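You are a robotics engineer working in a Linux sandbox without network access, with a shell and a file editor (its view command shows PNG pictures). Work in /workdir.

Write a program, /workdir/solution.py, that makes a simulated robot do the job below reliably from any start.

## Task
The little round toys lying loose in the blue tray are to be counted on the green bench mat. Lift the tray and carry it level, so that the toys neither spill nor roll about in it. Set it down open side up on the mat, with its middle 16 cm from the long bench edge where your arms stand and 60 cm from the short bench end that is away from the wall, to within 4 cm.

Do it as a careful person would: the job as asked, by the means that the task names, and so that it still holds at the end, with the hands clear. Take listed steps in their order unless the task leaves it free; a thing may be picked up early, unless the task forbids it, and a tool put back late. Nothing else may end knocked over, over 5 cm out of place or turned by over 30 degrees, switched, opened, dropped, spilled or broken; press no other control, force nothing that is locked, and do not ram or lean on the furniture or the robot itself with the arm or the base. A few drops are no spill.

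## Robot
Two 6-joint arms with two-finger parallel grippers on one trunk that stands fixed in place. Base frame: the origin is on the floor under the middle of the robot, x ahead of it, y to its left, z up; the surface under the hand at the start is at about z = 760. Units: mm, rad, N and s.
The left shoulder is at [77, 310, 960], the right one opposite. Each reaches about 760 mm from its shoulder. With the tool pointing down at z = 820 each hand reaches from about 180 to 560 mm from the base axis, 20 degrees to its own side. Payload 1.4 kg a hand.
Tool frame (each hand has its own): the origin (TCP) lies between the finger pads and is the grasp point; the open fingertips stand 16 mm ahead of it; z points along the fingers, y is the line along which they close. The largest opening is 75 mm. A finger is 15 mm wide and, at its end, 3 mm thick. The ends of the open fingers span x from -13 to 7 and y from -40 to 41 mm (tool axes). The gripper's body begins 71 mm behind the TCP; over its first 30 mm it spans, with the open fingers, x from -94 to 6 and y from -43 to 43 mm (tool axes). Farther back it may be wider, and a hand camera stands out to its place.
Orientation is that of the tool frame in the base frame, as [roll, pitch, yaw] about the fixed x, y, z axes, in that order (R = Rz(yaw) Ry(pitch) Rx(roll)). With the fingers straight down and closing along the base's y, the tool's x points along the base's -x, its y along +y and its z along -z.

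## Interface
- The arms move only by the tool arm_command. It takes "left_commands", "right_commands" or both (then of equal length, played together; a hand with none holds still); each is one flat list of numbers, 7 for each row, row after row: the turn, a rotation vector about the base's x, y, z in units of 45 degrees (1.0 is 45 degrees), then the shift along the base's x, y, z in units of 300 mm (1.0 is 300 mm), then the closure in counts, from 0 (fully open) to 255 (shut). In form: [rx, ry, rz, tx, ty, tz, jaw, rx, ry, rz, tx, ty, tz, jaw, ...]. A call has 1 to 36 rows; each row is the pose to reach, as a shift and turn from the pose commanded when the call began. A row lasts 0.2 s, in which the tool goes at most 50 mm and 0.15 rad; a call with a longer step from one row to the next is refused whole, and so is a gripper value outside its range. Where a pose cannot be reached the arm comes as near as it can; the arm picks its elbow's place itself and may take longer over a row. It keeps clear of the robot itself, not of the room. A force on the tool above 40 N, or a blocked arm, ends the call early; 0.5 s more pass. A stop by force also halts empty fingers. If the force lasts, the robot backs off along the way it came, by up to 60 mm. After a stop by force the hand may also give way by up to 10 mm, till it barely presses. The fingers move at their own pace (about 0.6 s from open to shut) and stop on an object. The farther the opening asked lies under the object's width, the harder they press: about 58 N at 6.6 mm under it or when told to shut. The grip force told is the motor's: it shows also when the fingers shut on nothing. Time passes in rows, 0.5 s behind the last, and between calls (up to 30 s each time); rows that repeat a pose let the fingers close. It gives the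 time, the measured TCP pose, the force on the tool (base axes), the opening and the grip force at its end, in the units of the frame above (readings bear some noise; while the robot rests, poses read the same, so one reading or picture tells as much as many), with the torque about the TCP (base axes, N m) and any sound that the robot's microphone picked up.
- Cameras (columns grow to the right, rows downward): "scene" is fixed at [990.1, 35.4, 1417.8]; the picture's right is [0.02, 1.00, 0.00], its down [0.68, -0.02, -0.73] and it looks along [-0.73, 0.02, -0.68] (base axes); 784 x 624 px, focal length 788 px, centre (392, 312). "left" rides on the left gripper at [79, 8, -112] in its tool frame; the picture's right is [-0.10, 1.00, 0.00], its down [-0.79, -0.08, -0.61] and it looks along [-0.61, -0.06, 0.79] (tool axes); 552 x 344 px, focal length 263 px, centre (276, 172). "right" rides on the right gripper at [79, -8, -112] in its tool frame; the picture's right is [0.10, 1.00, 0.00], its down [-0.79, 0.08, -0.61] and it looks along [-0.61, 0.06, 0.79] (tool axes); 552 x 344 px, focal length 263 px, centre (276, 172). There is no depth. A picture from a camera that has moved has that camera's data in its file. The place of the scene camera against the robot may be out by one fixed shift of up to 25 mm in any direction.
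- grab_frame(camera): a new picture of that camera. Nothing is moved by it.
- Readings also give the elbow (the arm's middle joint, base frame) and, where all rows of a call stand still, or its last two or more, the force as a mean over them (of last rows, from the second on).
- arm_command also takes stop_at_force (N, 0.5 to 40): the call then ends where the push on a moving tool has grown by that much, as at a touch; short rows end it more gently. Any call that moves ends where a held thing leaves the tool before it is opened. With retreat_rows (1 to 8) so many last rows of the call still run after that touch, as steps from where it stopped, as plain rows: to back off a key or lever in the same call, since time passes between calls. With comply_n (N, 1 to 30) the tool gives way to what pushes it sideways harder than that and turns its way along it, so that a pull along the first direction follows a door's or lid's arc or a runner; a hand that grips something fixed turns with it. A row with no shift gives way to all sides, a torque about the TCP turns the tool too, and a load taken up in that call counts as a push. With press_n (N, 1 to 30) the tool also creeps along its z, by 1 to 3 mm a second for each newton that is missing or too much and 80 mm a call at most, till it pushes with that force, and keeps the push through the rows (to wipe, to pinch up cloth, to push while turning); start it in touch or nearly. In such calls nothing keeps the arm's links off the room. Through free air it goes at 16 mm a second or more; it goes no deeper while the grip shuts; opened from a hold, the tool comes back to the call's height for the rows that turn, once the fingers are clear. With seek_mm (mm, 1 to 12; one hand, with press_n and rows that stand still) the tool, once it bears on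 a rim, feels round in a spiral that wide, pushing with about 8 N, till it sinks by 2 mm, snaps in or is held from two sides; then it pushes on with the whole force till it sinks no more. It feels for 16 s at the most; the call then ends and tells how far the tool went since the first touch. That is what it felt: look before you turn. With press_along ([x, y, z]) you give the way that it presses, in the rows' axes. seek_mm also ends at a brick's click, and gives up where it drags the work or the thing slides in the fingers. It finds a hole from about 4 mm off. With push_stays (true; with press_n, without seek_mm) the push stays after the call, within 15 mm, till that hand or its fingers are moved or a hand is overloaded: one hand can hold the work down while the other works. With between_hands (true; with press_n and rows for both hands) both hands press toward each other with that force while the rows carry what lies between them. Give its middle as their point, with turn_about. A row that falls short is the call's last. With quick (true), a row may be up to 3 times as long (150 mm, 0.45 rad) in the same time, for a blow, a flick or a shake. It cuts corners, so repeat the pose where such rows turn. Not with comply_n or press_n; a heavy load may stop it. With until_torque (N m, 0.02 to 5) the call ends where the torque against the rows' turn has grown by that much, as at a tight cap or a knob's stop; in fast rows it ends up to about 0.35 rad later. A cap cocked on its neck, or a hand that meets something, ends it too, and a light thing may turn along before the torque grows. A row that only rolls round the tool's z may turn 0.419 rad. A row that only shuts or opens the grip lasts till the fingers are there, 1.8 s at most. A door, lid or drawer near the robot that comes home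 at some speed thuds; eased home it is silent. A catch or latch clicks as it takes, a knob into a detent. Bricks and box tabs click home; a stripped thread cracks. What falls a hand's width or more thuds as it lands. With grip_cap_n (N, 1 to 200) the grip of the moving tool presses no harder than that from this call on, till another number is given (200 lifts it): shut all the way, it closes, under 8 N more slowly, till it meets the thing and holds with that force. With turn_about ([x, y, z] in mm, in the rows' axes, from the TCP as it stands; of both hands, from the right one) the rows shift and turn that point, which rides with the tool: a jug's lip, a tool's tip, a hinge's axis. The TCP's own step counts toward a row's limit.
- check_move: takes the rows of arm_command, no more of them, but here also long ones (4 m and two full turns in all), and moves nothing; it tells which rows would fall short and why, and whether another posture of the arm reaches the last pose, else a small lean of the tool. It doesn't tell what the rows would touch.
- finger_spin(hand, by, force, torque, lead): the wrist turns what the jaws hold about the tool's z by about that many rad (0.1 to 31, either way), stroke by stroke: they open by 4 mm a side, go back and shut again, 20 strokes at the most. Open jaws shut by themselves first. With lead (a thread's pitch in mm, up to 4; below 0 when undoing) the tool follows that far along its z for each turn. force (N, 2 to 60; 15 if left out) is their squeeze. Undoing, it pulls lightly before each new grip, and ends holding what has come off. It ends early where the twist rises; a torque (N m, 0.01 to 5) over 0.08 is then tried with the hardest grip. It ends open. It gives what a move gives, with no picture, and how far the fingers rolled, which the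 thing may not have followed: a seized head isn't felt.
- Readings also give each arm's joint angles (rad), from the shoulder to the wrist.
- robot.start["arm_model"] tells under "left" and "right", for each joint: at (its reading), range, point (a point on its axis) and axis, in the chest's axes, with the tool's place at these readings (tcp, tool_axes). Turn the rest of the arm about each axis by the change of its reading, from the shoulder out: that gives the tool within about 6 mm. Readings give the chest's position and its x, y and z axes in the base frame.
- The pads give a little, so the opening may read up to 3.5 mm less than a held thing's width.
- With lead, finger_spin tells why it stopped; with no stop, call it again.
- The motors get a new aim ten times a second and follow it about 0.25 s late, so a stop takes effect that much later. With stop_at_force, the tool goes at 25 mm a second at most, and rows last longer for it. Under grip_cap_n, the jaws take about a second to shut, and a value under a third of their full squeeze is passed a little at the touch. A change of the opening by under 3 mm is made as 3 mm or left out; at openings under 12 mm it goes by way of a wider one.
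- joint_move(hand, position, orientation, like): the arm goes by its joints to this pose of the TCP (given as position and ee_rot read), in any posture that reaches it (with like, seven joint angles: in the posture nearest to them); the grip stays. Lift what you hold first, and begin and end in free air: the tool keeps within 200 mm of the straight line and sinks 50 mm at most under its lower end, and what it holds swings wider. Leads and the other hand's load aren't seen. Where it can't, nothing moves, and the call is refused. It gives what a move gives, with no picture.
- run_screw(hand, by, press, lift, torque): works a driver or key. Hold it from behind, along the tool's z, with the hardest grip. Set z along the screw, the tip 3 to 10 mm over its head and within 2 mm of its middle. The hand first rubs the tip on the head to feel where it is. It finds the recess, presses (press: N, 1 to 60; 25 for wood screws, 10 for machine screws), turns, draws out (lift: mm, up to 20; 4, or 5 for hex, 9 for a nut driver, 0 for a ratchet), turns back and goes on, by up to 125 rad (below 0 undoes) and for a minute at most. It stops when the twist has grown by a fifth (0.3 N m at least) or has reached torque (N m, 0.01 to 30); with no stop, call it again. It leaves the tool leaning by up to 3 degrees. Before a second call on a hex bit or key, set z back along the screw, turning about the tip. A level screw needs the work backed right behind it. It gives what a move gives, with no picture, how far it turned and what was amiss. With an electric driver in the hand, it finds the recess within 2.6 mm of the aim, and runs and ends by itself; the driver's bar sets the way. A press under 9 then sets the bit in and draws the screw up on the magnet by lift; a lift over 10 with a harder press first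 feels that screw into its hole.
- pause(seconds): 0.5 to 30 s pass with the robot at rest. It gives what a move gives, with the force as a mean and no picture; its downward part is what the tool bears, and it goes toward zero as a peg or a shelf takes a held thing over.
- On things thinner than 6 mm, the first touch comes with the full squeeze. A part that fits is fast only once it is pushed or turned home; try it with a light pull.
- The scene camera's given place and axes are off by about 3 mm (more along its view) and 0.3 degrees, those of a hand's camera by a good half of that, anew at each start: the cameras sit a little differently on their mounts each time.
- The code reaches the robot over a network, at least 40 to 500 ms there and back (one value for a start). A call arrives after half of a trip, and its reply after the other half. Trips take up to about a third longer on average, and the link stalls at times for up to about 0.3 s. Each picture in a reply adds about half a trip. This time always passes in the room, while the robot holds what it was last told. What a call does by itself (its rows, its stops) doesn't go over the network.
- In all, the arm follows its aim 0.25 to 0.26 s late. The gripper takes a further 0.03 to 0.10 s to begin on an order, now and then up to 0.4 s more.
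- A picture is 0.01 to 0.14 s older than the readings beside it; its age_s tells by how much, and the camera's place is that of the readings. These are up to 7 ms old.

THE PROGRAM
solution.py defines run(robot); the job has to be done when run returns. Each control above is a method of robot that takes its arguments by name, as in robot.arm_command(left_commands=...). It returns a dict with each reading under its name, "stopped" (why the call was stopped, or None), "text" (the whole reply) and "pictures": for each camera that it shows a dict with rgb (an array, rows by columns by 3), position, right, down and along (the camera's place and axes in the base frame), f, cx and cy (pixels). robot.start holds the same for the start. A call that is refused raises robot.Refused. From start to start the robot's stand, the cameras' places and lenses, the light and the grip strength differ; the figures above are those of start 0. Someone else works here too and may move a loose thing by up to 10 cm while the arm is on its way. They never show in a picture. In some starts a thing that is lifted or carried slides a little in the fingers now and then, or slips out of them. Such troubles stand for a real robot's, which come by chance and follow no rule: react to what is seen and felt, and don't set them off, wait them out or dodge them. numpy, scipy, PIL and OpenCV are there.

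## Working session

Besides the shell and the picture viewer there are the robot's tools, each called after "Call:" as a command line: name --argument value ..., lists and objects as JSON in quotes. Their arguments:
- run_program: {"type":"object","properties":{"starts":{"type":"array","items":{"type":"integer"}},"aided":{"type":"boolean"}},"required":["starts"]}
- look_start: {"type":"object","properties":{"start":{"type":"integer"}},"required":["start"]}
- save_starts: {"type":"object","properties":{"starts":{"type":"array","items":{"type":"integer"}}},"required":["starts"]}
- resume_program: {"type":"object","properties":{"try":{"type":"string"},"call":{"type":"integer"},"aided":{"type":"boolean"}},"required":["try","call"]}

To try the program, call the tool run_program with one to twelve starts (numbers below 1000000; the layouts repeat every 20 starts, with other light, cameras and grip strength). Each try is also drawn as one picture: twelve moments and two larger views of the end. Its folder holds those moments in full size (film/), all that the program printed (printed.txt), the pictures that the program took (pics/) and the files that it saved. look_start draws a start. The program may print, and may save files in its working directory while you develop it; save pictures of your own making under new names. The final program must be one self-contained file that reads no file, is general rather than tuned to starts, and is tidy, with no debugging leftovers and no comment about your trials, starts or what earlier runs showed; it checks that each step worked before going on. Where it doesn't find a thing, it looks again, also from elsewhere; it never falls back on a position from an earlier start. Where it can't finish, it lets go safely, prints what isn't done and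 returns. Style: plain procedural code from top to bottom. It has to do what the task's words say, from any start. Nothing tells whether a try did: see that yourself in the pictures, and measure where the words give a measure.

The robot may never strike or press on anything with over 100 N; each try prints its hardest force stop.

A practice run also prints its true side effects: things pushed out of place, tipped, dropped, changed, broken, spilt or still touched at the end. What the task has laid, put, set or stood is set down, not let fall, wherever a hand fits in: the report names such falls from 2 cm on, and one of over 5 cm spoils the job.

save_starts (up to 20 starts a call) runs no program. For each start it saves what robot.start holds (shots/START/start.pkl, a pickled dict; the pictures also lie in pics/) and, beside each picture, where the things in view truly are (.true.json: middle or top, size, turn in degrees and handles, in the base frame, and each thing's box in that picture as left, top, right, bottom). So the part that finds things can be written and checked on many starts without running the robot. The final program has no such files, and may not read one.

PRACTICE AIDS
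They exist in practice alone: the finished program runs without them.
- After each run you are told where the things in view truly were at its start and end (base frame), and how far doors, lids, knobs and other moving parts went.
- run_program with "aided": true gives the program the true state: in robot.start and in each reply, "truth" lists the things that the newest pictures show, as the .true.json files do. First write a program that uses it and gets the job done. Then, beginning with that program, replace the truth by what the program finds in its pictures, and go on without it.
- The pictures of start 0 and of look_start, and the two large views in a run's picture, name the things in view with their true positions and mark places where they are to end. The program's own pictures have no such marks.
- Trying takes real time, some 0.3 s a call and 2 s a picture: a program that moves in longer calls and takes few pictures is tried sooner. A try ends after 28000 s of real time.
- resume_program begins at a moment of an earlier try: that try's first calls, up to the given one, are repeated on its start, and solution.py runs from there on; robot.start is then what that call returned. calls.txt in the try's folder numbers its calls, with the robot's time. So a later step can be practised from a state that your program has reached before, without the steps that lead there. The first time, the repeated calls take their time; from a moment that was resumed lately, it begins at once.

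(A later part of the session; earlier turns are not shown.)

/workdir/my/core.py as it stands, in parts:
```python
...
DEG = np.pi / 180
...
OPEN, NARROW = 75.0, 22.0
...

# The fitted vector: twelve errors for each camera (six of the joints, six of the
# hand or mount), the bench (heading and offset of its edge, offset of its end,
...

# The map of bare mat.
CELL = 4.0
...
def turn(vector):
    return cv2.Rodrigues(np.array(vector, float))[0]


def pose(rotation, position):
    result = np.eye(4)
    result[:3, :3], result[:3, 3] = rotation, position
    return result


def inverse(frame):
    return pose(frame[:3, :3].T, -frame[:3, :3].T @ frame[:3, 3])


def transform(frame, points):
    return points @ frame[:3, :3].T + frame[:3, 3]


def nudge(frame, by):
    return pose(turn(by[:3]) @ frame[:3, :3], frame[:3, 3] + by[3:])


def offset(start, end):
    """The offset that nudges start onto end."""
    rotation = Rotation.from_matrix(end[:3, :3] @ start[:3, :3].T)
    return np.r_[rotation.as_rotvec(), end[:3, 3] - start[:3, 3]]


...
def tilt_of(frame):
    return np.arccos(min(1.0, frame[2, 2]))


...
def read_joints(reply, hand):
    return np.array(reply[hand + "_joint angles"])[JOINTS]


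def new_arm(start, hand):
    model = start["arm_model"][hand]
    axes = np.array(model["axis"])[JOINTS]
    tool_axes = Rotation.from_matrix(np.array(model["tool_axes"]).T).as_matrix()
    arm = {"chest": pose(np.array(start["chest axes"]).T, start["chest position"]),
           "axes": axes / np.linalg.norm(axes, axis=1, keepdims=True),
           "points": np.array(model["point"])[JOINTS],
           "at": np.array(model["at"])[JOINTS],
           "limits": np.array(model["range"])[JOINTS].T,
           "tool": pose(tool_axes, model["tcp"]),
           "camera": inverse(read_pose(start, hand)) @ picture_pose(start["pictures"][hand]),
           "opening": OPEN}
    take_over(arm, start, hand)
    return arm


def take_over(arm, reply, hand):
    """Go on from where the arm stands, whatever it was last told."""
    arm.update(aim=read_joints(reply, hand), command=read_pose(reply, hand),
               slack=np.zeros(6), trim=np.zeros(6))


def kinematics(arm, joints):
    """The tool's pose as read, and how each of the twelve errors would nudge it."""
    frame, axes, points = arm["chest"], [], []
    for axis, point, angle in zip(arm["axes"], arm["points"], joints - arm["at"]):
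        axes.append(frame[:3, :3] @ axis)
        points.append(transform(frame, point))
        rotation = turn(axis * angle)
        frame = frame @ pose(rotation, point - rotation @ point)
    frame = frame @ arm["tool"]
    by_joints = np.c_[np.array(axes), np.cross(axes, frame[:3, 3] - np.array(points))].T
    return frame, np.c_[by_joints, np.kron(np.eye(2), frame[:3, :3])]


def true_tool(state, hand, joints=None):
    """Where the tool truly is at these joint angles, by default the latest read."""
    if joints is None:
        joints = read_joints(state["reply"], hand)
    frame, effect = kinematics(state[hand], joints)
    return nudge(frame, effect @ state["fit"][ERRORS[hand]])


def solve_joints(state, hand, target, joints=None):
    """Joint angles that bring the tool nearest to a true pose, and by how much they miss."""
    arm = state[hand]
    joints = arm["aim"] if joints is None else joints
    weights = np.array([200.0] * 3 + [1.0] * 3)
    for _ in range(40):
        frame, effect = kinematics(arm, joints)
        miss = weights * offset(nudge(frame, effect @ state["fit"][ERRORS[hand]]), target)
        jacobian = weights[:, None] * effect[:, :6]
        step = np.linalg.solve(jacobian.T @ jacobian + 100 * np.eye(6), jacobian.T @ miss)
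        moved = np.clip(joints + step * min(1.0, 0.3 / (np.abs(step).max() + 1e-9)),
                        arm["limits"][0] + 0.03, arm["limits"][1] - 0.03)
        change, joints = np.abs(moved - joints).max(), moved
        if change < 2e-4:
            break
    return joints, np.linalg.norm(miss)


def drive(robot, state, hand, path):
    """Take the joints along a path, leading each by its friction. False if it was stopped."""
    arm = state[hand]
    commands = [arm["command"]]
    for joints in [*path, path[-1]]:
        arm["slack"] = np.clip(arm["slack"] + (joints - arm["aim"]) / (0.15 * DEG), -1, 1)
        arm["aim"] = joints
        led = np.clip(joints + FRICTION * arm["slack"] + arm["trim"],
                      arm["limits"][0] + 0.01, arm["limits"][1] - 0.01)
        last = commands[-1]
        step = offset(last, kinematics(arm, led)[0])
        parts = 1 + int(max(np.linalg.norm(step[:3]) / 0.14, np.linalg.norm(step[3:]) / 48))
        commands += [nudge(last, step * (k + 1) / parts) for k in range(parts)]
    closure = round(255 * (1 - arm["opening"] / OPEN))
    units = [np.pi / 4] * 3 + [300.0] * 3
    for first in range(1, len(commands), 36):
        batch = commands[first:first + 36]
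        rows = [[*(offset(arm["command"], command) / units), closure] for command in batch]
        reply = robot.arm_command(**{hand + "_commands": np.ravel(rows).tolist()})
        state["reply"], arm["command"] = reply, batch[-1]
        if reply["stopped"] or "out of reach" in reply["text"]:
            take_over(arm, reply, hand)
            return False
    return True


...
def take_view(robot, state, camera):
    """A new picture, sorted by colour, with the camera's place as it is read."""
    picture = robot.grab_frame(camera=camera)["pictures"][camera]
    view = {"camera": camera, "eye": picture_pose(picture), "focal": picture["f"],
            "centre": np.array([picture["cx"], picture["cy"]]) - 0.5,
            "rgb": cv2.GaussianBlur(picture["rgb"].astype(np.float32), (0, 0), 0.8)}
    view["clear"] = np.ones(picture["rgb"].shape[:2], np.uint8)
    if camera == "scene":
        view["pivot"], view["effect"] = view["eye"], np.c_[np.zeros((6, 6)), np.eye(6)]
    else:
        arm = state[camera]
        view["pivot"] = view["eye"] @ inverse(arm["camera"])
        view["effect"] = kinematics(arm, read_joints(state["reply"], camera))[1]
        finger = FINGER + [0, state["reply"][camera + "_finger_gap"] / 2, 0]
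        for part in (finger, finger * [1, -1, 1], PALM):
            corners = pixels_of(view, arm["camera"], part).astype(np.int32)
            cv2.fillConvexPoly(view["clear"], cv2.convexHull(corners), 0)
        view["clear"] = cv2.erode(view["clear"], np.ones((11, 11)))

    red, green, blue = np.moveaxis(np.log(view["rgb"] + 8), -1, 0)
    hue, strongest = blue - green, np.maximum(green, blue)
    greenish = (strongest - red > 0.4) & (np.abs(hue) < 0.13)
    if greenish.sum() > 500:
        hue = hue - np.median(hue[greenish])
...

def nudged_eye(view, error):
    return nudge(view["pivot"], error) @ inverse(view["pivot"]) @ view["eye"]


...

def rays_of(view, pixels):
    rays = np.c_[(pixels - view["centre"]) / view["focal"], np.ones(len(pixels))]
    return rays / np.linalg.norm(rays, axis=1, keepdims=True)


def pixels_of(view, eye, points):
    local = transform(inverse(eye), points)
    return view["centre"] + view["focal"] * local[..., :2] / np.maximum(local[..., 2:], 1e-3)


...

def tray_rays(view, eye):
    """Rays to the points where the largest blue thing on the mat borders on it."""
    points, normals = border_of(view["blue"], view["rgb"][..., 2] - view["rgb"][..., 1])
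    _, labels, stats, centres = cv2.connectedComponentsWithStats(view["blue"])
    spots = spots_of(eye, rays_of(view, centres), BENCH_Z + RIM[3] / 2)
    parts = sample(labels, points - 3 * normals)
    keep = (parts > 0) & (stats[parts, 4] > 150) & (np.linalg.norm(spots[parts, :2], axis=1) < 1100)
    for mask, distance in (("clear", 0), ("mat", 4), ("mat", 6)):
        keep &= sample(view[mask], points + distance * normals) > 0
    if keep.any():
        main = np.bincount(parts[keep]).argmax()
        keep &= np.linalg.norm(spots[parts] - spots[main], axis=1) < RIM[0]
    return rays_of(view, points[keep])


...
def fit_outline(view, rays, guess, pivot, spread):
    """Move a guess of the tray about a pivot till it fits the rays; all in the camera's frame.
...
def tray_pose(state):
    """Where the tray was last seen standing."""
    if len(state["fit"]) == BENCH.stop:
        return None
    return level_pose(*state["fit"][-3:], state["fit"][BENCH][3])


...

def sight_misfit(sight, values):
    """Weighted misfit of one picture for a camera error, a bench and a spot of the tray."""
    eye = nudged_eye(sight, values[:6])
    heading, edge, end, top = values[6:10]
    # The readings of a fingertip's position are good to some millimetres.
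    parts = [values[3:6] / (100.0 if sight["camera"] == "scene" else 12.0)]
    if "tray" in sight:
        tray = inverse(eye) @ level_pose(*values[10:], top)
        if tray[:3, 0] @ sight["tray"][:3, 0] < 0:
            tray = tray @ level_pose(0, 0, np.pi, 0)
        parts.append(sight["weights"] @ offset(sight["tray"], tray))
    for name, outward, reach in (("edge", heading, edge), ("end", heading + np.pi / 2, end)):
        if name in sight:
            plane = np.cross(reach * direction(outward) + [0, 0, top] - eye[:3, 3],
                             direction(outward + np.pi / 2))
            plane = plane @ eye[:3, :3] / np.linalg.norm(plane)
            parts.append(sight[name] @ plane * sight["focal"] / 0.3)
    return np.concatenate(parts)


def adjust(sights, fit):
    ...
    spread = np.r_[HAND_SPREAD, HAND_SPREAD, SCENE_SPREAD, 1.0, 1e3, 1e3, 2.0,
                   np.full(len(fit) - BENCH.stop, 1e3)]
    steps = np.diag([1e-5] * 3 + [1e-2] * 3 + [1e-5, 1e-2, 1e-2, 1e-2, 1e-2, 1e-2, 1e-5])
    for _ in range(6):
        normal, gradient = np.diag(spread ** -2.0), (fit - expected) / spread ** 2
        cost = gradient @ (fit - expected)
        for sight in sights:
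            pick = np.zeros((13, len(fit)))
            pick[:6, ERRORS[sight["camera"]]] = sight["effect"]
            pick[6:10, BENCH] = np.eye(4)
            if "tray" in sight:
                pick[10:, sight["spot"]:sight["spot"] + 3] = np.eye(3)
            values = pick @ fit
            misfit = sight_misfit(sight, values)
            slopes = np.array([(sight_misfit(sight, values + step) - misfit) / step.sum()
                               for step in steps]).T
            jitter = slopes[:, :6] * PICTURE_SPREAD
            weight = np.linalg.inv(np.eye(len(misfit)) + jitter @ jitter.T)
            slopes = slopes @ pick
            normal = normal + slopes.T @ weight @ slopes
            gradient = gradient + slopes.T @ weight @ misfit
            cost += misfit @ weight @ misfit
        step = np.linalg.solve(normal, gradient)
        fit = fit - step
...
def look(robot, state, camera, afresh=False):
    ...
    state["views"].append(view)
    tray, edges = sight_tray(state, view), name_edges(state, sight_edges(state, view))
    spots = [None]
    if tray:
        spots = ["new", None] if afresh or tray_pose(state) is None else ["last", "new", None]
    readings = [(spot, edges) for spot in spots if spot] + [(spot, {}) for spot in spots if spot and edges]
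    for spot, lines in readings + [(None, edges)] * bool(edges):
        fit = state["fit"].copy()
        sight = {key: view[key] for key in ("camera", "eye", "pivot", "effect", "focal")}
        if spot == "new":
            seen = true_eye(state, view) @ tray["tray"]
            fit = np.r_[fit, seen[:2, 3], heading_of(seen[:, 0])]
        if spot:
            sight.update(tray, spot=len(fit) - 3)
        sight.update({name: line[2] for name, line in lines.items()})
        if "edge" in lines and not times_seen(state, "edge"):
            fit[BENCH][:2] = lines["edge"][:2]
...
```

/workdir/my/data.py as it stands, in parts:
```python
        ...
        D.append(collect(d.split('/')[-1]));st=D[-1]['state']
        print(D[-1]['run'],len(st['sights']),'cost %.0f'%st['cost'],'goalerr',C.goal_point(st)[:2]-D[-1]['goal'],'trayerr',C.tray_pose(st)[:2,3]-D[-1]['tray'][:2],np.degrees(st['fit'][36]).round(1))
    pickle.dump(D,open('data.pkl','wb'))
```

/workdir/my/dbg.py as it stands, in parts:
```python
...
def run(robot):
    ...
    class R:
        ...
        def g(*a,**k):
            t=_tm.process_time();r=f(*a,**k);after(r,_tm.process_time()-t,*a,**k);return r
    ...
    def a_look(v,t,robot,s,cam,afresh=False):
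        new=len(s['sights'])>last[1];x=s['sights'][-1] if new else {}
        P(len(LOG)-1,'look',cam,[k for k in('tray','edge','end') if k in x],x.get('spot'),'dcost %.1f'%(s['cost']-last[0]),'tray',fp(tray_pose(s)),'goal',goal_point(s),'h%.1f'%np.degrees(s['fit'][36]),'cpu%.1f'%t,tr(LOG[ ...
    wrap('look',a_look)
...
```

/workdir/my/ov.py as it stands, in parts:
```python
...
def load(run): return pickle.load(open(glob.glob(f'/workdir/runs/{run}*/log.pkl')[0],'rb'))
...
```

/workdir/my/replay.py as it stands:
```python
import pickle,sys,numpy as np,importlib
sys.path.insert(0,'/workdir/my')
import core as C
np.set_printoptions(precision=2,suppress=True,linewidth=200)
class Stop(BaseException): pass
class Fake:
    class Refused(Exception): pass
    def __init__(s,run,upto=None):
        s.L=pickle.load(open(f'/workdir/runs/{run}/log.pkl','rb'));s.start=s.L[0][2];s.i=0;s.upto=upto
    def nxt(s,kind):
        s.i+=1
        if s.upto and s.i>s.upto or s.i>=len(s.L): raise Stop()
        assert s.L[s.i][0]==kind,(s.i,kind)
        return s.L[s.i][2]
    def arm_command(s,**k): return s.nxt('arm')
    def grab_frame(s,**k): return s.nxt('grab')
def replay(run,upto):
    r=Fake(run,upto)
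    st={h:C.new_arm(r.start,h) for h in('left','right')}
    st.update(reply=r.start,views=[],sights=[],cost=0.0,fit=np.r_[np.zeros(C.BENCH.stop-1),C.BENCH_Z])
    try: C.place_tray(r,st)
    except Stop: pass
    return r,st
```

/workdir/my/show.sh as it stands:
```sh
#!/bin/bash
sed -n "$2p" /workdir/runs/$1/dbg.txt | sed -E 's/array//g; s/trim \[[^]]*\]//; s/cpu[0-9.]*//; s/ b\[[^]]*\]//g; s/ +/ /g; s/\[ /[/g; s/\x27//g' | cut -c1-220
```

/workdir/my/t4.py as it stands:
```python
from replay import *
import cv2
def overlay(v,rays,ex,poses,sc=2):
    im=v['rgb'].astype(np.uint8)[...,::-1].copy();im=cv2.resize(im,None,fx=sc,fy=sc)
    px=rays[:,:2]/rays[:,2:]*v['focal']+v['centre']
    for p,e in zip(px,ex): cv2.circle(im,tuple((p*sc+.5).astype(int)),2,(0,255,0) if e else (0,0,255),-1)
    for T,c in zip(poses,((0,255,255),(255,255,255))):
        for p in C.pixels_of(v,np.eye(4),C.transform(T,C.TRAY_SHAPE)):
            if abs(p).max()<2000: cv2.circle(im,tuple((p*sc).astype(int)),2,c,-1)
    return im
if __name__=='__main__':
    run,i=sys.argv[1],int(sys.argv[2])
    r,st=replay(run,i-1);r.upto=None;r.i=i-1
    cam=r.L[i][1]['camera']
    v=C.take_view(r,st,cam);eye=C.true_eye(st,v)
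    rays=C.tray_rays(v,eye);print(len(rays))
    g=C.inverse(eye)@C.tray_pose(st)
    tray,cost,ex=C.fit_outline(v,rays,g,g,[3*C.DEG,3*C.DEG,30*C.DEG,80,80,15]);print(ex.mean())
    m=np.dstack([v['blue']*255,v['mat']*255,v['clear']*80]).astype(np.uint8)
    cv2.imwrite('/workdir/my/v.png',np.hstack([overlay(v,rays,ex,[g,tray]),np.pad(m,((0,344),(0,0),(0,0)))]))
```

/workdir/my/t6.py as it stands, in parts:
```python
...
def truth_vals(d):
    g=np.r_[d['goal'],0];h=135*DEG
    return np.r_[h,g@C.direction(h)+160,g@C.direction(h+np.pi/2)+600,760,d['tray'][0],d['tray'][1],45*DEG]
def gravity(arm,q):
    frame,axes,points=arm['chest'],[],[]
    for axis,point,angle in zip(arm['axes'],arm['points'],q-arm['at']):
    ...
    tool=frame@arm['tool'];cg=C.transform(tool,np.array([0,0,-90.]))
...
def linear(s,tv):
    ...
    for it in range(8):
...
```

```bash
cd /workdir/my && cat > t8.py <<'EOF'
from t6 import *
from scipy.optimize import minimize
def groups(arm,s):
    q=s['q'];T,E=C.kinematics(arm,q);g=gravity(arm,q);G={}
    frame,axes,points,frames=arm['chest'],[],[],[]
    for axis,point,angle in zip(arm['axes'],arm['points'],q-arm['at']):
        axes.append(frame[:3,:3]@axis);points.append(C.transform(frame,point));frames.append(frame[:3,:3]);R=C.turn(axis*angle);frame=frame@C.pose(R,point-R@point)
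    for j in range(6):
        c=E[:,j:j+1]*DEG
        G[f'off{j}']=c;G[f'scale{j}']=c*q[j];G[f'sin{j}']=c*[np.sin(q[j]),np.cos(q[j])];G[f'sin2_{j}']=c*[np.sin(2*q[j]),np.cos(2*q[j])]
        G[f'back{j}']=c*np.sign(s['dq'][j])
        if j: G[f'grav{j}']=c*g[j]/3;G[f'gsign{j}']=c*np.tanh(g[j]/.15)
        u=np.linalg.svd(arm['axes'][j][None])[2][1:]@frames[j].T
        G[f'twist{j}']=np.c_[u,np.cross(u,T[:3,3]-points[j])].T*DEG
        G[f'shift{j}']=np.r_[np.zeros((3,3)),frames[j]]*3
    G['toolrot']=E[:,6:9]*DEG;G['toolpos']=E[:,9:]*3
    G['worldrot']=np.eye(6)[:,:3]*DEG
    return G
def prep():
    P=[]
    for d in D:
        if d['run']=='008_start3':continue
        tv=truth_vals(d);st=d['state']
        for hand in('left','right'):
            A=[];b=[];Jn=[]
            for s in st['sights']:
                if s['camera']==hand:
                    e,J,c=linear(s,tv);G=groups(st[hand],s);A.append(J@np.hstack(list(G.values())));b.append(-c);Jn.append(J)
            P.append((np.vstack(A),np.concatenate(b),__import__('scipy.linalg').linalg.block_diag(*Jn),d['run'],hand))
    return P,G
P,G=prep();names=list(G)+['jrot','jpos','pix'];idx=np.concatenate([[k]*G[n].shape[1] for k,n in enumerate(G)])
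def nll(l):
    v=np.exp(2*l);t=0;gr=np.zeros(len(l))
    for A,b,J,*_ in P:
        n=J.shape[1]//6;ji=np.tile([len(G)]*3+[len(G)+1]*3,n);Js=J*np.tile([DEG]*3+[1]*3,n)
        F=np.hstack([A,Js,np.eye(len(b))]);ii=np.r_[idx,ji,[len(G)+2]*len(b)]
        K=(F*v[ii])@F.T;Ki=np.linalg.inv(K);a=Ki@b;t+=b@a+np.linalg.slogdet(K)[1]
        gr+=np.bincount(ii,2*v[ii]*(np.einsum('ij,ij->j',F,Ki@F)-(a@F)**2),len(l))
    return t,gr
l0=np.log(np.r_[[0.4]*len(G),.1,1,1]);r=minimize(nll,l0,jac=True,method='L-BFGS-B',bounds=[(-6,2)]*len(l0))
print(r.fun/len(P));print({n:round(float(np.exp(x)),2) for n,x in zip(names,r.x) if np.exp(x)>.04})
EOF
python3 t8.py
```

```text
154.4933687763794
{'off0': 0.46, 'back0': 0.11, 'twist0': 0.24, 'shift0': 1.97, 'twist1': 0.15, 'sin2': 0.1, 'twist2': 0.13, 'off3': 2.28, 'scale3': 0.12, 'off4': 1.39, 'back4': 0.08, 'twist4': 0.06, 'off5': 2.33, 'scale5': 0.12, 'toolrot': 0.12, 'toolpos': 0.52, 'jpos': 0.24, 'pix': 1.33}
```

```bash
cd /workdir/my && cat >> t8.py <<'EOF'
v=np.exp(2*r.x)
for A,b,J,run,hand in P:
    n=J.shape[1]//6;ji=np.tile([len(G)]*3+[len(G)+1]*3,n);Js=J*np.tile([DEG]*3+[1]*3,n)
    F=np.hstack([A,Js,np.eye(len(b))]);ii=np.r_[idx,ji,[len(G)+2]*len(b)]
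    K=(F*v[ii])@F.T;a=np.linalg.solve(K,b);x=v[ii]*(a@F)
    g=lambda n:x[ii==names.index(n)]
    print(run.ljust(12),hand[0],'chi %.0f/%d'%(b@a,len(b)),'off',np.r_[g('off0'),g('off3'),g('off4'),g('off5')].round(1),'shift0',(3*g('shift0')).round(1),'twist0',g('twist0').round(1),'toolpos',(3*g('toolpos')).round(1))
EOF
python3 t8.py
```

```text
154.4933687763794
{'off0': 0.46, 'back0': 0.11, 'twist0': 0.24, 'shift0': 1.97, 'twist1': 0.15, 'sin2': 0.1, 'twist2': 0.13, 'off3': 2.28, 'scale3': 0.12, 'off4': 1.39, 'back4': 0.08, 'twist4': 0.06, 'off5': 2.33, 'scale5': 0.12, 'toolrot': 0.12, 'toolpos': 0.52, 'jpos': 0.24, 'pix': 1.33}
007_start0   l chi 54/54 off [ 0.3 -0.3  1.6  1. ] shift0 [-0.7 -3.9 -0.1] twist0 [-0. -0.] toolpos [ 1.  -1.3 -3.5]
007_start0   r chi 12/40 off [ 0.2  1.1  0.2 -2.9] shift0 [ 6.   1.9 -1.3] twist0 [0.1 0.2] toolpos [-1.8 -0.4  0.3]
008_start1   l chi 51/52 off [-0.2  0.3  0.5 -2.3] shift0 [ 2.7 -5.   1.8] twist0 [-0.   0.3] toolpos [-1.3  0.8  1.8]
008_start1   r chi 35/40 off [-0.7 -0.1 -3.1  0.8] shift0 [ 2.2 -3.7  0.4] twist0 [-0.2  0.3] toolpos [-2.2 -0.5 -0.4]
008_start2   l chi 72/54 off [-0.5 -1.9 -1.4  2.5] shift0 [-6.1 -0.2  1.2] twist0 [0.2 0.4] toolpos [-0.1 -2.2  1.3]
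008_start2   r chi 35/40 off [-0.  -1.9 -0.5  1.7] shift0 [-6.3 -2.4 -0.6] twist0 [-0.2  0.2] toolpos [-3.2 -2.  -0.2]
009_start10  l chi 54/54 off [ 0.2  0.   2.  -1. ] shift0 [ 0.6 -6.8 -0.1] twist0 [-0.2 -0. ] toolpos [ 0.7 -1.2 -1.1]
009_start10  r chi 27/40 off [-0.1  1.6 -0.1 -0.2] shift0 [ 8.5 -0.1 -4.1] twist0 [-0.1 -0.1] toolpos [-0.3 -2.1  0.1]
009_start11  l chi 58/52 off [ 0.6  2.5  2.  -1.3] shift0 [11.8 -2.8  0. ] twist0 [-0.   0.3] toolpos [ 1.  -0.4 -0.6]
009_start11  r chi 86/46 off [ 0.7 -6.9 -0.   2. ] shift0 [-21.8  -5.5   3.9] twist0 [0.2 0.4] toolpos [-1.5 -0.6 -0.7]
009_start12  l chi 58/52 off [-0.2  0.3  0.2  3.9] shift0 [ 2.3 -1.7  0.8] twist0 [0.  0.2] toolpos [ 1.3 -1.2 -2.2]
009_start12  r chi 27/40 off [-0.2  1.2 -1.3 -0.1] shift0 [ 6.9 -1.6 -3.6] twist0 [-0.2  0.1] toolpos [-1.8 -1.5  0.6]
009_start3   l chi 53/54 off [-0.2  1.1  0.1 -2.6] shift0 [ 6.1 -5.  -1.7] twist0 [-0.2  0.3] toolpos [-0.2  1.3  0.4]
009_start3   r chi 23/46 off [ 0.1 -1.8 -0.6  5.2] shift0 [-4.9 -4.7 -1. ] twist0 [-0.1  0.1] toolpos [ 0.2 -0.4 -1.4]
009_start4   l chi 67/52 off [0.1 1.  0.5 1.1] shift0 [ 5.8 -0.4  3.9] twist0 [0.2 0.3] toolpos [ 1.9  0.1 -1.9]
009_start4   r chi 38/40 off [-0.2  1.9 -0.4 -0.5] shift0 [ 8.9  2.3 -1.7] twist0 [0.1 0.3] toolpos [-0.4 -1.6  1.2]
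009_start5   l chi 51/54 off [-0.  2.  2. -3.] shift0 [  8.5 -10.5   1.5] twist0 [0.3 0.1] toolpos [ 0.7 -0.5  0.1]
009_start5   r chi 45/40 off [0.7 4.8 2.2 2.6] shift0 [17.  -2.4 -1.2] twist0 [-0.1 -0.1] toolpos [ 0.2 -1.7  0.2]
009_start6   l chi 60/54 off [-0.9  3.  -1.1  0.6] shift0 [11.4 -4.2 -2. ] twist0 [-0.2  0.4] toolpos [ 0.3 -0.1 -0.4]
009_start6   r chi 25/40 off [ 0.1  0.1  0.6 -3.4] shift0 [-0.3  2.1  0.6] twist0 [ 0. -0.] toolpos [-1.  -1.5  0.4]
009_start7   l chi 59/52 off [-0.2  0.2 -1.5 -1.4] shift0 [3.6 1.  1.8] twist0 [0.  0.3] toolpos [-0.7 -0.4 -1.7]
009_start7   r chi 42/40 off [ 0.3 -2.   2.  -4.4] shift0 [-4.1  8.2  1.1] twist0 [0.4 0.1] toolpos [-1.3 -0.1  1.6]
009_start8   l chi 65/52 off [-0.2  0.3  1.5 -0.3] shift0 [ 2.1 -7.4  0.3] twist0 [-0.   0.2] toolpos [ 1.3 -0.7 -1.2]
009_start8   r chi 19/40 off [0.2 0.3 0.4 2.4] shift0 [ 3.  -1.7 -1.6] twist0 [-0.   0.1] toolpos [-0.5 -3.4 -0. ]
009_start9   l chi 44/52 off [ 0.  -1.1  0.3 -0.2] shift0 [-2.7 -1.   3.8] twist0 [0.  0.2] toolpos [-1.7 -0.2 -0.6]
009_start9   r chi 59/40 off [-0.7  4.3 -2.2  1.7] shift0 [19.5 -1.9 -4.9] twist0 [0.2 0.3] toolpos [-0.7  0.1 -0.5]
```

```bash
cd /workdir && python3 - <<'EOF'
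s=open('my/core.py').read()
def rep(a,b):
    global s
    assert s.count(a)==1,a
    s=s.replace(a,b)
i=s.index("# The fitted vector");j=s.index("# The map of bare")
s=s[:i]+'''# The fitted vector: eighteen errors for each camera (six each of the joints, of the
# hand and of the mount), the bench (heading and offset of its edge, offset of its
# end, height), then x, y and heading for each spot where the tray has been seen.
ERRORS = {"left": slice(0, 18), "right": slice(18, 36), "scene": slice(36, 54)}
BENCH = slice(54, 58)
HAND_SPREAD = np.r_[np.array([0.5, 0.25, 0.25, 3.0, 2.5, 3.0]) * DEG,
                    [0.2 * DEG] * 3, [1.6] * 3, [0.25 * DEG] * 3, [2.5] * 3]
SCENE_SPREAD = [1.0] * 12 + [0.3 * DEG] * 3 + [13.0] * 3
PICTURE_SPREAD = np.array([0.12 * DEG] * 3 + [0.8] * 3)

'''+s[j:]
rep('''           "opening": OPEN}
    take_over(arm, start, hand)
''','''           "opening": OPEN}
    take_over(arm, start, hand)
    arm["at_start"] = kinematics(arm, arm["aim"])[1]
''')
rep('''    """The tool's pose as read, and how each of the twelve errors would nudge it."""''','''    """The tool's pose as read, and how each joint nudges it."""''')
rep('''    by_joints = np.c_[np.array(axes), np.cross(axes, frame[:3, 3] - np.array(points))].T
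    return frame, np.c_[by_joints, np.kron(np.eye(2), frame[:3, :3])]
''','''    return frame, np.c_[np.array(axes), np.cross(axes, frame[:3, 3] - np.array(points))].T


def error_effect(arm, frame, jacobian):
    """How each error nudges the tool; the joints' errors shift it only away from where it began."""
    by_joints = np.r_[jacobian[:3], jacobian[3:] - arm["at_start"][3:]]
    by_mount = np.eye(6)
    by_mount[3:, :3] = np.cross(np.eye(3), frame[:3, 3] - transform(arm["chest"], arm["points"][0])).T
    return np.c_[by_joints, np.kron(np.eye(2), frame[:3, :3]), by_mount]
''')
rep('''    frame, effect = kinematics(state[hand], joints)
    return nudge(frame, effect @ state["fit"][ERRORS[hand]])
''','''    frame, jacobian = kinematics(state[hand], joints)
    return nudge(frame, error_effect(state[hand], frame, jacobian) @ state["fit"][ERRORS[hand]])
''')
rep('''        frame, effect = kinematics(arm, joints)
        miss = weights * offset(nudge(frame, effect @ state["fit"][ERRORS[hand]]), target)
        jacobian = weights[:, None] * effect[:, :6]
''','''        frame, jacobian = kinematics(arm, joints)
        error = error_effect(arm, frame, jacobian) @ state["fit"][ERRORS[hand]]
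        miss = weights * offset(nudge(frame, error), target)
        jacobian = weights[:, None] * jacobian
''')
rep('''np.c_[np.zeros((6, 6)), np.eye(6)]''','''np.c_[np.zeros((6, 12)), np.eye(6)]''')
rep('''kinematics(arm, read_joints(state["reply"], camera))[1]''','''error_effect(arm, *kinematics(arm, read_joints(state["reply"], camera)))''')
rep('''    # The readings of a fingertip's position are good to some millimetres.
    parts = [values[3:6] / (100.0 if sight["camera"] == "scene" else 12.0)]
''','''    parts = []
''')
open('my/core.py','w').write(s)
EOF
sed -i "s/s\['fit'\]\[36\]/s['fit'][BENCH][0]/" my/dbg.py; sed -i "s/st\['fit'\]\[36\]/st['fit'][C.BENCH][0]/" my/data.py; cd my;  python3 data.py '00[789]'
```

```text
007_start0 16 cost 58 goalerr [2.99 1.96] trayerr [ 1.   -1.32] 134.7
008_start1 16 cost 67 goalerr [ 1.07 -2.08] trayerr [0.6  0.86] 135.1
008_start2 16 cost 73 goalerr [ 1.56 -3.58] trayerr [ 0.04 -3.66] 134.9
008_start3 16 cost 73 goalerr [ 2.54 -0.51] trayerr [-0.79 -2.45] 135.0
009_start10 16 cost 53 goalerr [0.89 2.14] trayerr [-0.18  1.64] 134.8
009_start11 16 cost 123 goalerr [ 1.11 -5.46] trayerr [ 0.38 -5.35] 134.9
009_start12 16 cost 55 goalerr [1.74 1.68] trayerr [-0.87  0.9 ] 135.0
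009_start3 16 cost 76 goalerr [ 2.58 -0.41] trayerr [-1.23 -2.87] 135.0
009_start4 16 cost 70 goalerr [1.48 1.03] trayerr [-1.05  0.35] 134.9
009_start5 16 cost 54 goalerr [-2.55  4.95] trayerr [1.39 9.41] 134.9
009_start6 16 cost 74 goalerr [ 3.05 -0.4 ] trayerr [ 0.78 -2.59] 134.8
009_start7 16 cost 67 goalerr [2.49 2.86] trayerr [-4.42 -3.56] 134.8
009_start8 16 cost 57 goalerr [0.97 0.97] trayerr [-1.05 -0.13] 134.9
009_start9 16 cost 76 goalerr [0.53 2.25] trayerr [-0.08  3.36] 134.9
```

```bash
cd /workdir && python3 - <<'EOF'
s=open('my/core.py').read()
def rep(a,b):
    global s
    assert s.count(a)==1,a
    s=s.replace(a,b)
rep('''    arm["at_start"] = kinematics(arm, arm["aim"])[1]
''','''    arm["first_joints"], arm["first_place"] = arm["aim"], kinematics(arm, arm["aim"])[0][:3, 3]
''')
i=s.index("def error_effect");j=s.index("def drive")
s=s[:i]+'''def true_kinematics(arm, joints, errors):
    """The tool's true pose, how each joint nudges it and how each error does.

    The joints' errors turn the tool everywhere, but shift it only away from where it began.
    """
    frame, jacobian = kinematics(arm, joints + errors[:6])
    first, at_first = kinematics(arm, arm["first_joints"] + errors[:6])
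    by_mount = np.eye(6)
    by_mount[3:, :3] = np.cross(np.eye(3), frame[:3, 3] - transform(arm["chest"], arm["points"][0])).T
    effect = np.c_[np.r_[jacobian[:3], jacobian[3:] - at_first[3:]], np.kron(np.eye(2), frame[:3, :3]), by_mount]
    error = effect[:, 6:] @ errors[6:] + np.r_[0, 0, 0, arm["first_place"] - first[:3, 3]]
    return nudge(frame, error), jacobian, effect


def true_tool(state, hand, joints=None):
    """Where the tool truly is at these joint angles, by default the latest read."""
    if joints is None:
        joints = read_joints(state["reply"], hand)
    return true_kinematics(state[hand], joints, state["fit"][ERRORS[hand]])[0]


def solve_joints(state, hand, target, joints=None):
    """Joint angles that bring the tool nearest to a true pose, and by how much they miss."""
    arm = state[hand]
    joints = arm["aim"] if joints is None else joints
    weights = np.array([200.0] * 3 + [1.0] * 3)
    for _ in range(40):
        frame, jacobian, _ = true_kinematics(arm, joints, state["fit"][ERRORS[hand]])
        miss, jacobian = weights * offset(frame, target), weights[:, None] * jacobian
        step = np.linalg.solve(jacobian.T @ jacobian + 100 * np.eye(6), jacobian.T @ miss)
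        moved = np.clip(joints + step * min(1.0, 0.3 / (np.abs(step).max() + 1e-9)),
                        arm["limits"][0] + 0.03, arm["limits"][1] - 0.03)
        change, joints = np.abs(moved - joints).max(), moved
        if change < 2e-4:
            break
    return joints, np.linalg.norm(miss)


'''+s[j:]
rep('''    if camera == "scene":
        view["pivot"], view["effect"] = view["eye"], np.c_[np.zeros((6, 12)), np.eye(6)]
    else:
        arm = state[camera]
        view["pivot"] = view["eye"] @ inverse(arm["camera"])
        view["effect"] = error_effect(arm, *kinematics(arm, read_joints(state["reply"], camera)))
''','''    view["arm"], view["joints"] = state.get(camera), None
    if view["arm"]:
        view["joints"] = read_joints(state["reply"], camera)
''')
rep('''pixels_of(view, arm["camera"], part)''','''pixels_of(view, view["arm"]["camera"], part)''')
i=s.index("def nudged_eye");j=s.index("def rays_of")
s=s[:i]+'''def camera_pose(view, fit):
    """Where the camera of a view truly was, and how each of its errors nudges it."""
    errors = fit[ERRORS[view["camera"]]]
    if not view["arm"]:
        return nudge(view["eye"], errors[12:]), np.c_[np.zeros((6, 12)), np.eye(6)]
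    tool, _, effect = true_kinematics(view["arm"], view["joints"], errors)
    eye = tool @ inverse(kinematics(view["arm"], view["joints"])[0]) @ view["eye"]
    return eye, np.r_[effect[:3], effect[3:] + np.cross(effect[:3].T, eye[:3, 3] - tool[:3, 3]).T]


def true_eye(state, view):
    return camera_pose(view, state["fit"])[0]


'''+s[j:]
rep('''def sight_misfit(sight, values):
    """Weighted misfit of one picture for a camera error, a bench and a spot of the tray."""
    eye = nudged_eye(sight, values[:6])
''','''def sight_misfit(sight, eye, values):
    """Weighted misfit of one picture; the values are a nudge of the eye, the bench and the tray's spot."""
    eye = nudge(eye, values[:6])
''')
rep('''            pick[:6, ERRORS[sight["camera"]]] = sight["effect"]
''','''            eye, pick[:6, ERRORS[sight["camera"]]] = camera_pose(sight, fit)
''')
rep('''            values = pick @ fit
            misfit = sight_misfit(sight, values)
            slopes = np.array([(sight_misfit(sight, values + step) - misfit) / step.sum()
''','''            values = np.r_[np.zeros(6), pick[6:] @ fit]
            misfit = sight_misfit(sight, eye, values)
            slopes = np.array([(sight_misfit(sight, eye, values + step) - misfit) / step.sum()
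''')
rep('''("camera", "eye", "pivot", "effect", "focal")''','''("camera", "eye", "arm", "joints", "focal")''')
open('my/core.py','w').write(s)
EOF
cd my;  python3 data.py '00[789]'; cd ..; my/show.sh 009_start12 24,42;  my/show.sh 009_start9 24,60 | cut -c1-170
```

```text
007_start0 16 cost 54 goalerr [2.72 1.76] trayerr [ 1.03 -1.35] 134.7
008_start1 16 cost 64 goalerr [ 0.54 -2.72] trayerr [0.61 0.67] 135.1
008_start2 16 cost 69 goalerr [ 0.91 -4.17] trayerr [-0.03 -3.74] 134.9
008_start3 16 cost 69 goalerr [ 1.64 -1.08] trayerr [-0.98 -2.43] 135.0
009_start10 16 cost 49 goalerr [0.15 1.44] trayerr [-0.15  1.65] 134.8
009_start11 16 cost 115 goalerr [ 0.02 -6.18] trayerr [-0.06 -5.45] 134.9
009_start12 16 cost 51 goalerr [1.27 1.33] trayerr [-0.97  0.91] 135.0
009_start3 16 cost 72 goalerr [ 1.6  -1.12] trayerr [-1.37 -2.77] 135.0
009_start4 16 cost 68 goalerr [0.96 0.56] trayerr [-1.1   0.39] 134.9
009_start5 16 cost 51 goalerr [-3.42  4.16] trayerr [1.14 9.29] 134.9
009_start6 16 cost 70 goalerr [ 2.55 -0.9 ] trayerr [ 0.68 -2.58] 134.8
009_start7 16 cost 64 goalerr [1.79 2.13] trayerr [-4.43 -3.68] 134.8
009_start8 16 cost 53 goalerr [0.27 0.5 ] trayerr [-1.11 -0.01] 134.8
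009_start9 16 cost 73 goalerr [0.33 1.94] trayerr [-0.09  3.19] 134.9
39 inhand (([0.1, 0. , -0.4]), ([1.6, 2.3, -0.3]), ([599.9, 132.6, 761.1, 44.6, 0.6])) T[600, 135, 785]y-45 tilt0 [760, 810]
40 glide t72.3 True [543. 190.3 789.8] err [0.1 0.2 -0.1] [-1.8 0.7 -3.7] gap 3.6 F [-6.6, 1.2, -0.3]
41 inhand (([0. , -0.5, -0.1]), ([1.8, -0. , -0.1]), ([596.9, 132.2, 760.5, 44.6, 0.5])) T[599, 137, 786]y-45 tilt0 [760, 811]
42 glide t74.1 True [544.3 191.7 804.1] err [0.9 1.5 -0. ] [-6.8 2.6 -6.6] gap 3.6 F [-6.0, 1.0, -2.9]
43 inhand (([-0.1, 0.1, 0. ]), ([-0.4, 0. , -0.2]), ([592.5, 135.8, 769.8, 44.6, 1.9])) T[595, 139, 794]y-45 tilt2 [764, 824]
44 glide t76.0 True [544.1 191.4 820.8] err [0.7 1.1 -0. ] [-3.5 1.9 -3. ] gap 3.6 F [0.6, 0.3, -4.5]
45 inhand (([-0. , 0.2, 0. ]), ([-0.7, -0. , -0.1]), ([596.3, 135.2, 791.1, 44.6, 1.4])) T[598, 139, 813]y-45 tilt2 [784, 843]
46 glide t78.6 True [509.4 158.4 820.6] err [0.2 -0.4 0.3] [2.5 0.9 -0.1] gap 3.5 F [7.2, -1.0, -1.6]
47 inhand (([-0.3, 0.4, -0.2]), ([3.7, -0.2, 32. ]), ([569.9, 102.5, 763.1, 44.7, 0.2])) T[571, 108, 786]y-45 tilt0 [760, 812]
48 glide t80.7 True [507.8 157.2 814.8] err [-0.2 -0.4 0.4] [1.6 0.8 4. ] gap 3.4 F [7.5, -0.7, -0.9]
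50 glide t84.9 True [511. 157.6 890. ] err [0.1 -0.2 0.2] [-0.3 2.1 2.2] gap 22.4 F [-1.3, 1.3, -1.1]
53 look left [tray] 52 dcost 3.1 tray [566.7 100.5 760.7 44.5 0. ] goal [322.7 -131.6 760.7] h134.8 T[568, 106, 785]y-45 tilt0 [760, 810]
55 look right [tray, edge] 52 dcost 8.1 tray [565.1 100.2 760.8 44.7 0. ] goal [322.9 -131.8 760.8] h134.7 T[568, 106, 785]y-45 tilt0 [760, 810]
57 look right [tray, edge] 52 dcost 4.6 tray [565.4 101.4 761. 44.8 0. ] goal [322.7 -131.9 761. ] h134.7 T[568, 106, 785]y-45 tilt0 [760, 810]
plan grip [0. 82.8 25. ] head 45 lean -0 place [322.7 -131.9 761. 40.8 0. ] shift [0. 0. 0.] room 20 toycells 208
59 look left [tray, edge] 55 dcost 2.1 tray [564.8 100.3 760.9 44.6 0. ] goal [322.6 -131.9 760.9] h134.7 T[568, 106, 785]y-45 tilt0 [760, 810]
60 glide t103.3 True [506.7 159.3 847.9] err [0.4 0.2 -0. ] [-2. 2.1 0.1] gap 75.0 F [-7.6, 0.8, 0.5]
61 look left [tray, edge] 58 dcost 3.2 tray [566.4 102.6 761. 44.7 0. ] goal [322.5 -131.9 761. ] h134.7 T[568, 106, 785]y-45 tilt0 [760, 810]
62 glide t105.3 True [508.2 161.4 831. ] err [0.3 -0.3 -0.1] [2.7 -0.1 -0.8] gap 21.7 F [-1.7, 0.0, 1.5]
39 inhand (([0.2, -0.2, -0.5]), ([1.3, 2.4, -2.2]), ([565.4, 165.6, 760.3, 44.1, 0.2])) T[564, 172, 785]y-45 tilt0 [760, 810]
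40 glide t76.3 True [506.1 223.7 787.8] err [0.1 0.1 -0.1] [-0.1 -0.6 -2.7] gap 3.6 F [10.4, -0.2, -2.2]
41 inhand (([-0. , -0.6, 0. ]), ([0.6, -0.1, 0.3]), ([565. , 164.6, 761.6, 43.9, 0.6])) T[563, 172, 785]y-45 tilt0 [760, 810]
42 glide t78.1 True [506.5 224.2 802.1] err [0.6 1.7 0.1] [-5.3 1.8 -5.7] gap 3.6 F [0.6, -1.0, -4.9]
43 inhand (([0. , 0.2, 0. ]), ([-0.2, 0.1, -0.3]), ([559.6, 167.9, 771.2, 44.2, 1.9])) T[558, 172, 794]y-45 tilt2 [764, 825]
44 glide t80.0 True [506.4 224. 818.8] err [0.4 1. 0.1] [-3.3 1.8 -4.2] gap 3.6 F [0.9, -0.1, -4.3]
45 inhand (([0.1, 0.1, -0.1]), ([-0.2, 0.1, 0.1]), ([562. , 167.9, 790.3, 44.2, 1. ])) T[559, 172, 813]y-45 tilt1 [785, 841]
46 glide t82.4 True [478.2 196.8 818.8] err [0.4 0. 0.1] [0.2 1.6 -0.9] gap 3.6 F [2.3, 0.9, -2.6]
47 inhand (([-0. , 1. , 0.1]), ([0.6, 0.1, 4.3]), ([531.4, 135.1, 790.2, 39.1, 0.8])) T[530, 142, 811]y-50 tilt1 [785, 837]
48 glide t84.9 True [450.9 169.6 823.1] err [0.2 0.2 -0.1] [-0.9 1.1 -0.4] gap 3.6 F [2.4, -0.2, -3.2]
49 inhand (([-0. , 1.1, 0. ]), ([0.9, 0.1, 3.5]), ([496.1, 102.3, 791.6, 34. , 1.3])) T[496, 109, 810]y-55 tilt1 [782, 837]
50 glide t87.3 True [424.2 141.9 826.6] err [0.2 0. 0.3] [-1. -0.2 -0.3] gap 3.6 F [5.2, -1.5, -2.4]
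51 inhand (([-0. , 0.5, -0. ]), ([-0. , 0. , 0.1]), ([464.3, 70. , 795.2, 29.5, 0.4])) T[465, 76, 814]y-59 tilt2 [784, 844]
52 glide t89.7 True [397.1 113.3 826.7] err [0.1 0. 0.1] [-0.2 -1.5 0.1] gap 3.6 F [4.4, -1.1, -2.8]
53 inhand (([-0. , 0.1, -0. ]), ([-0. , 0.2, 2. ]), ([431.7, 37.1, 793.8, 24.4, 0.2])) T[433, 42, 809]y-64 tilt3 [778, 840]
54 glide t92.1 True [370.3 84. 828.7] err [-0. 0. -0.] [0.7 0.7 0.4] gap 3.6 F [5.0, -3.0, -2.9]
55 inhand (([-0. , -0.2, 0. ]), ([-0., 0., 0.]), ([399.1, 7.1, 796.2, 19.3, 0.2])) T[400, 12, 812]y-69 tilt3 [781, 843]
56 glide t94.6 True [343.7 54.3 828.7] err [-0.2 -0. 0. ] [-0.1 0.4 0.5] gap 3.6 F [4.7, -1.5, -2.9]
57 inhand (([0. , -2.1, -0.1]), ([0.1, -0.4, 7.6]), ([366.4, -25.1, 789.3, 14.5, 2. ])) T[367, -21, 811]y-74 tilt2 [780, 841]
58 glide t97.3 True [317.2 24.3 836.3] err [0.3 0.1 0.1] [-0.4 0.8 -0.4] gap 3.6 F [-2.6, 2.9, -0.6]
59 inhand (([0. , -0.2, -0. ]), ([-2.1, -0. , 0.2]), ([333.3, -55.9, 794.9, 9.5, 0.3])) T[333, -52, 817]y-79 tilt1 [790, 844]
60 glide t99.7 True [288.8 -6.7 836.5] err [-0.1 0.2 -0.1] [-1.3 -0.4 1.7] gap 3.6 F [-3.4, 4.4, -1.1]
61 inhand (([-0., -0., 0.]), ([1. , -0.1, 0. ]), ([295.4, -89.8, 797.7, 4.4, 0.2])) T[297, -86, 819]y-84 tilt0 [793, 845]
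62 glide t101.7 True [289.8 -6.6 821.5] err [-0.3 0.1 0.1] [-0.6 -0.8 -0. ] gap 3.6 F [-0.4, 0.2, 0.1]
63 inhand (([-0., -0., 0.]), ([-0.3, -0. , 0. ]), ([297.7, -90.1, 781.1, 4.5, 0.3])) T[298, -87, 802]y-84 tilt0 [776, 828]
64 glide t103.8 True [289.6 -6.6 808.6] err [-0.4 -0.1 0. ] [0.2 -1.5 0.5] gap 3.6 F [-1.1, -0.4, 0.3]
65 inhand (([-0. , -0.1, -0.1]), ([0.6, 0. , -0. ]), ([298. , -90.8, 768.9, 4.6, 0.4])) T[298, -87, 790]y-85 tilt0 [764, 816]
66 glide t106.0 True [290.2 -6.5 798.5] err [-0.5 0.1 0.1] [-0.4 -0.4 5.3] gap 3.6 F [-3.2, 3.6, 2.4]
67 glide t107.6 True [290.2 -6.5 794.5] err [-0.5 0.1 0.1] [-0.6 -0.1 8.6] gap 3.6 F [-4.4, 3.5, 3.7]
69 glide t112.8 True [289. -6.9 890. ] err [0.2 0.2 0. ] [-0. 1. -0.] gap 21.6 F [-0.3, 0.2, -2.6]
72 look left [tray] 52 dcost 10.4 tray [297.9 -86. 760.6 4.8 0. ] goal [278.1 -101.6 760.6] h134.3 T[297, -87, 785]y-85 tilt0 [760, 810]
```

```bash
cd /workdir && python3 - <<'EOF'
s=open('my/core.py').read()
def rep(a,b):
    global s
    assert s.count(a)==1,a
    s=s.replace(a,b)
rep('''def tray_rays(view, eye):
    """Rays to the points where the largest blue thing on the mat borders on it."""''','''def tray_rays(view, eye, behind="mat"):
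    """Rays to the points where the largest blue thing borders on what is behind it."""''')
rep('''(("clear", 0), ("mat", 4), ("mat", 6))''','''(("clear", 0), (behind, 4), (behind, 6))''')
open('my/core.py','w').write(s)
EOF
cat > my/t9.py <<'EOF'
from replay import *
import cv2
from t4 import overlay
D=pickle.load(open('data.pkl','rb'));DEG=C.DEG
def inhand(r,st,exp,spread,behind):
    view=C.take_view(r,st,'left');rays=C.tray_rays(view,C.true_eye(st,view),behind)
    tool=C.inverse(st['left']['camera'])
    tray,_,ex=C.fit_outline(view,rays,tool@exp,tool,spread)
    return C.inverse(tool)@tray,ex,overlay(view,rays,ex,[tool@exp,tray],1)
ims=[]
for d in D:
  if d['run']=='009_start7':continue
  for behind in('mat','clear'):
    r=Fake(d['run']);L=r.L;st=dict(d['state']);held=None;E=[]
    for i in range(34,len(L)):
        if L[i][0]=='arm':
            st['reply']=L[i][2]
            if held is not None and L[i][2]['left_finger_gap']>15: break
            continue
        g=st['reply']['left_finger_gap']
        if g>6 or g<2 or L[i][1]['camera']!='left':continue
        r.i=i-1
        if held is None: held=C.inverse(C.true_tool(st,'left'))@C.tray_pose(st);sp=[.5*DEG,.5*DEG,3*DEG,10,10,3]
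        else: sp=[.3*DEG,6*DEG,.3*DEG,8,.5,8]
        held,ex,im=inhand(r,st,held,sp,behind);T=C.true_tool(st,'left')@held
        t=[t for t in L[i][2]['truth'] if 'tray' in t['name']][0]
        E.append([T[2,3]+25-t['centre'][2],np.degrees(C.tilt_of(T)),t['tilt'],ex.mean()])
        if d['run']=='009_start9' and i in(47,53,55): ims.append(im)
    E=np.array(E);print(d['run'],behind,len(E),'dz',E[:,0].round(0),'tilt err max %.1f'%abs(E[:,1]-E[:,2]).max(),'minexpl %.2f'%E[:,3].min())
cv2.imwrite('/workdir/my/v.png',np.vstack([np.hstack(ims[k:k+3]) for k in (0,3)]))
EOF
cd my; python3 t9.py
```

```text
007_start0 mat 14 dz [ 0.  1.  0.  1.  2.  2.  0.  0.  1.  0. -1.  1. -1.  2.] tilt err max 1.4 minexpl 1.00
007_start0 clear 14 dz [ 0.  2.  2.  3.  2.  1.  1.  2.  1. -1. -1.  2.  1.  2.] tilt err max 1.5 minexpl 0.99
008_start1 mat 14 dz [-1. -1.  0.  1. -1. -2. -1. -0. -0.  1.  2.  3.  2.  1.] tilt err max 1.6 minexpl 0.73
008_start1 clear 14 dz [-9. -8. -9. -8. -8. -9. -7. -9. -8. -9. -7. -5. -7. -8.] tilt err max 5.6 minexpl 0.52
008_start2 mat 14 dz [ 1.  1.  2.  2.  2.  0.  0. -0. -0. -0. -1.  0.  1.  2.] tilt err max 1.0 minexpl 1.00
008_start2 clear 14 dz [0. 1. 3. 3. 2. 1. 1. 2. 2. 1. 2. 2. 2. 1.] tilt err max 0.8 minexpl 1.00
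008_start3 mat 3 dz [1. 1. 1.] tilt err max 0.2 minexpl 1.00
008_start3 clear 3 dz [2. 1. 1.] tilt err max 0.2 minexpl 1.00
009_start10 mat 14 dz [2. 2. 2. 4. 1. 1. 1. 1. 1. 1. 1. 3. 4. 4.] tilt err max 1.1 minexpl 1.00
009_start10 clear 14 dz [2. 2. 2. 4. 2. 2. 2. 3. 2. 3. 4. 4. 4. 4.] tilt err max 0.9 minexpl 1.00
009_start11 mat 14 dz [-1. -1. -1.  1.  1.  0.  1.  0.  1.  1.  1.  1.  1.  1.] tilt err max 1.5 minexpl 0.76
009_start11 clear 14 dz [-9. -8. -9. -8. -8. -9. -8. -9. -8. -8. -7. -7. -8. -7.] tilt err max 3.8 minexpl 0.56
009_start12 mat 5 dz [2. 1. 1. 4. 2.] tilt err max 0.6 minexpl 0.82
009_start12 clear 5 dz [ -4.  -7. -27. -22. -40.] tilt err max 18.9 minexpl 0.19
009_start3 mat 14 dz [1. 1. 2. 1. 2. 2. 1. 2. 2. 1. 6. 5. 6. 4.] tilt err max 1.7 minexpl 1.00
009_start3 clear 14 dz [1. 1. 2. 1. 2. 2. 1. 3. 3. 0. 3. 3. 4. 5.] tilt err max 1.3 minexpl 1.00
009_start4 mat 14 dz [ 0.  2. -1.  1.  1. -1.  0.  0.  1.  0.  2.  1.  1.  1.] tilt err max 0.9 minexpl 0.74
009_start4 clear 14 dz [-8. -6. -9. -9. -8. -9. -6. -8. -7. -9. -6. -7. -7. -7.] tilt err max 5.3 minexpl 0.54
009_start5 mat 14 dz [-0. -1. -1. -1.  1.  1.  1.  1.  2.  1.  2.  2.  1.  0.] tilt err max 0.9 minexpl 0.73
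009_start5 clear 14 dz [ -9.  -8.  -8. -10.  -8.  -7.  -7.  -8.  -7.  -7.  -6.  -6.  -6.  -8.] tilt err max 5.3 minexpl 0.54
009_start6 mat 14 dz [1. 1. 4. 4. 2. 3. 3. 3. 3. 3. 2. 4. 4. 5.] tilt err max 0.8 minexpl 1.00
009_start6 clear 14 dz [1. 0. 3. 4. 1. 1. 1. 3. 3. 1. 1. 3. 3. 4.] tilt err max 0.9 minexpl 1.00
009_start8 mat 14 dz [1. 1. 2. 2. 2. 1. 0. 1. 0. 1. 2. 2. 2. 2.] tilt err max 1.0 minexpl 0.78
009_start8 clear 14 dz [1. 1. 2. 2. 1. 1. 1. 2. 1. 1. 2. 3. 3. 2.] tilt err max 0.8 minexpl 0.70
009_start9 mat 14 dz [-0.  1.  2.  2.  4.  7.  7. 10. 10.  2.  1.  2.  2.  2.] tilt err max 2.4 minexpl 0.76
009_start9 clear 14 dz [-8. -5. -6. -6. -7. -7. -6. -7. -7. -6. -9. -8. -7. -8.] tilt err max 5.6 minexpl 0.54
```

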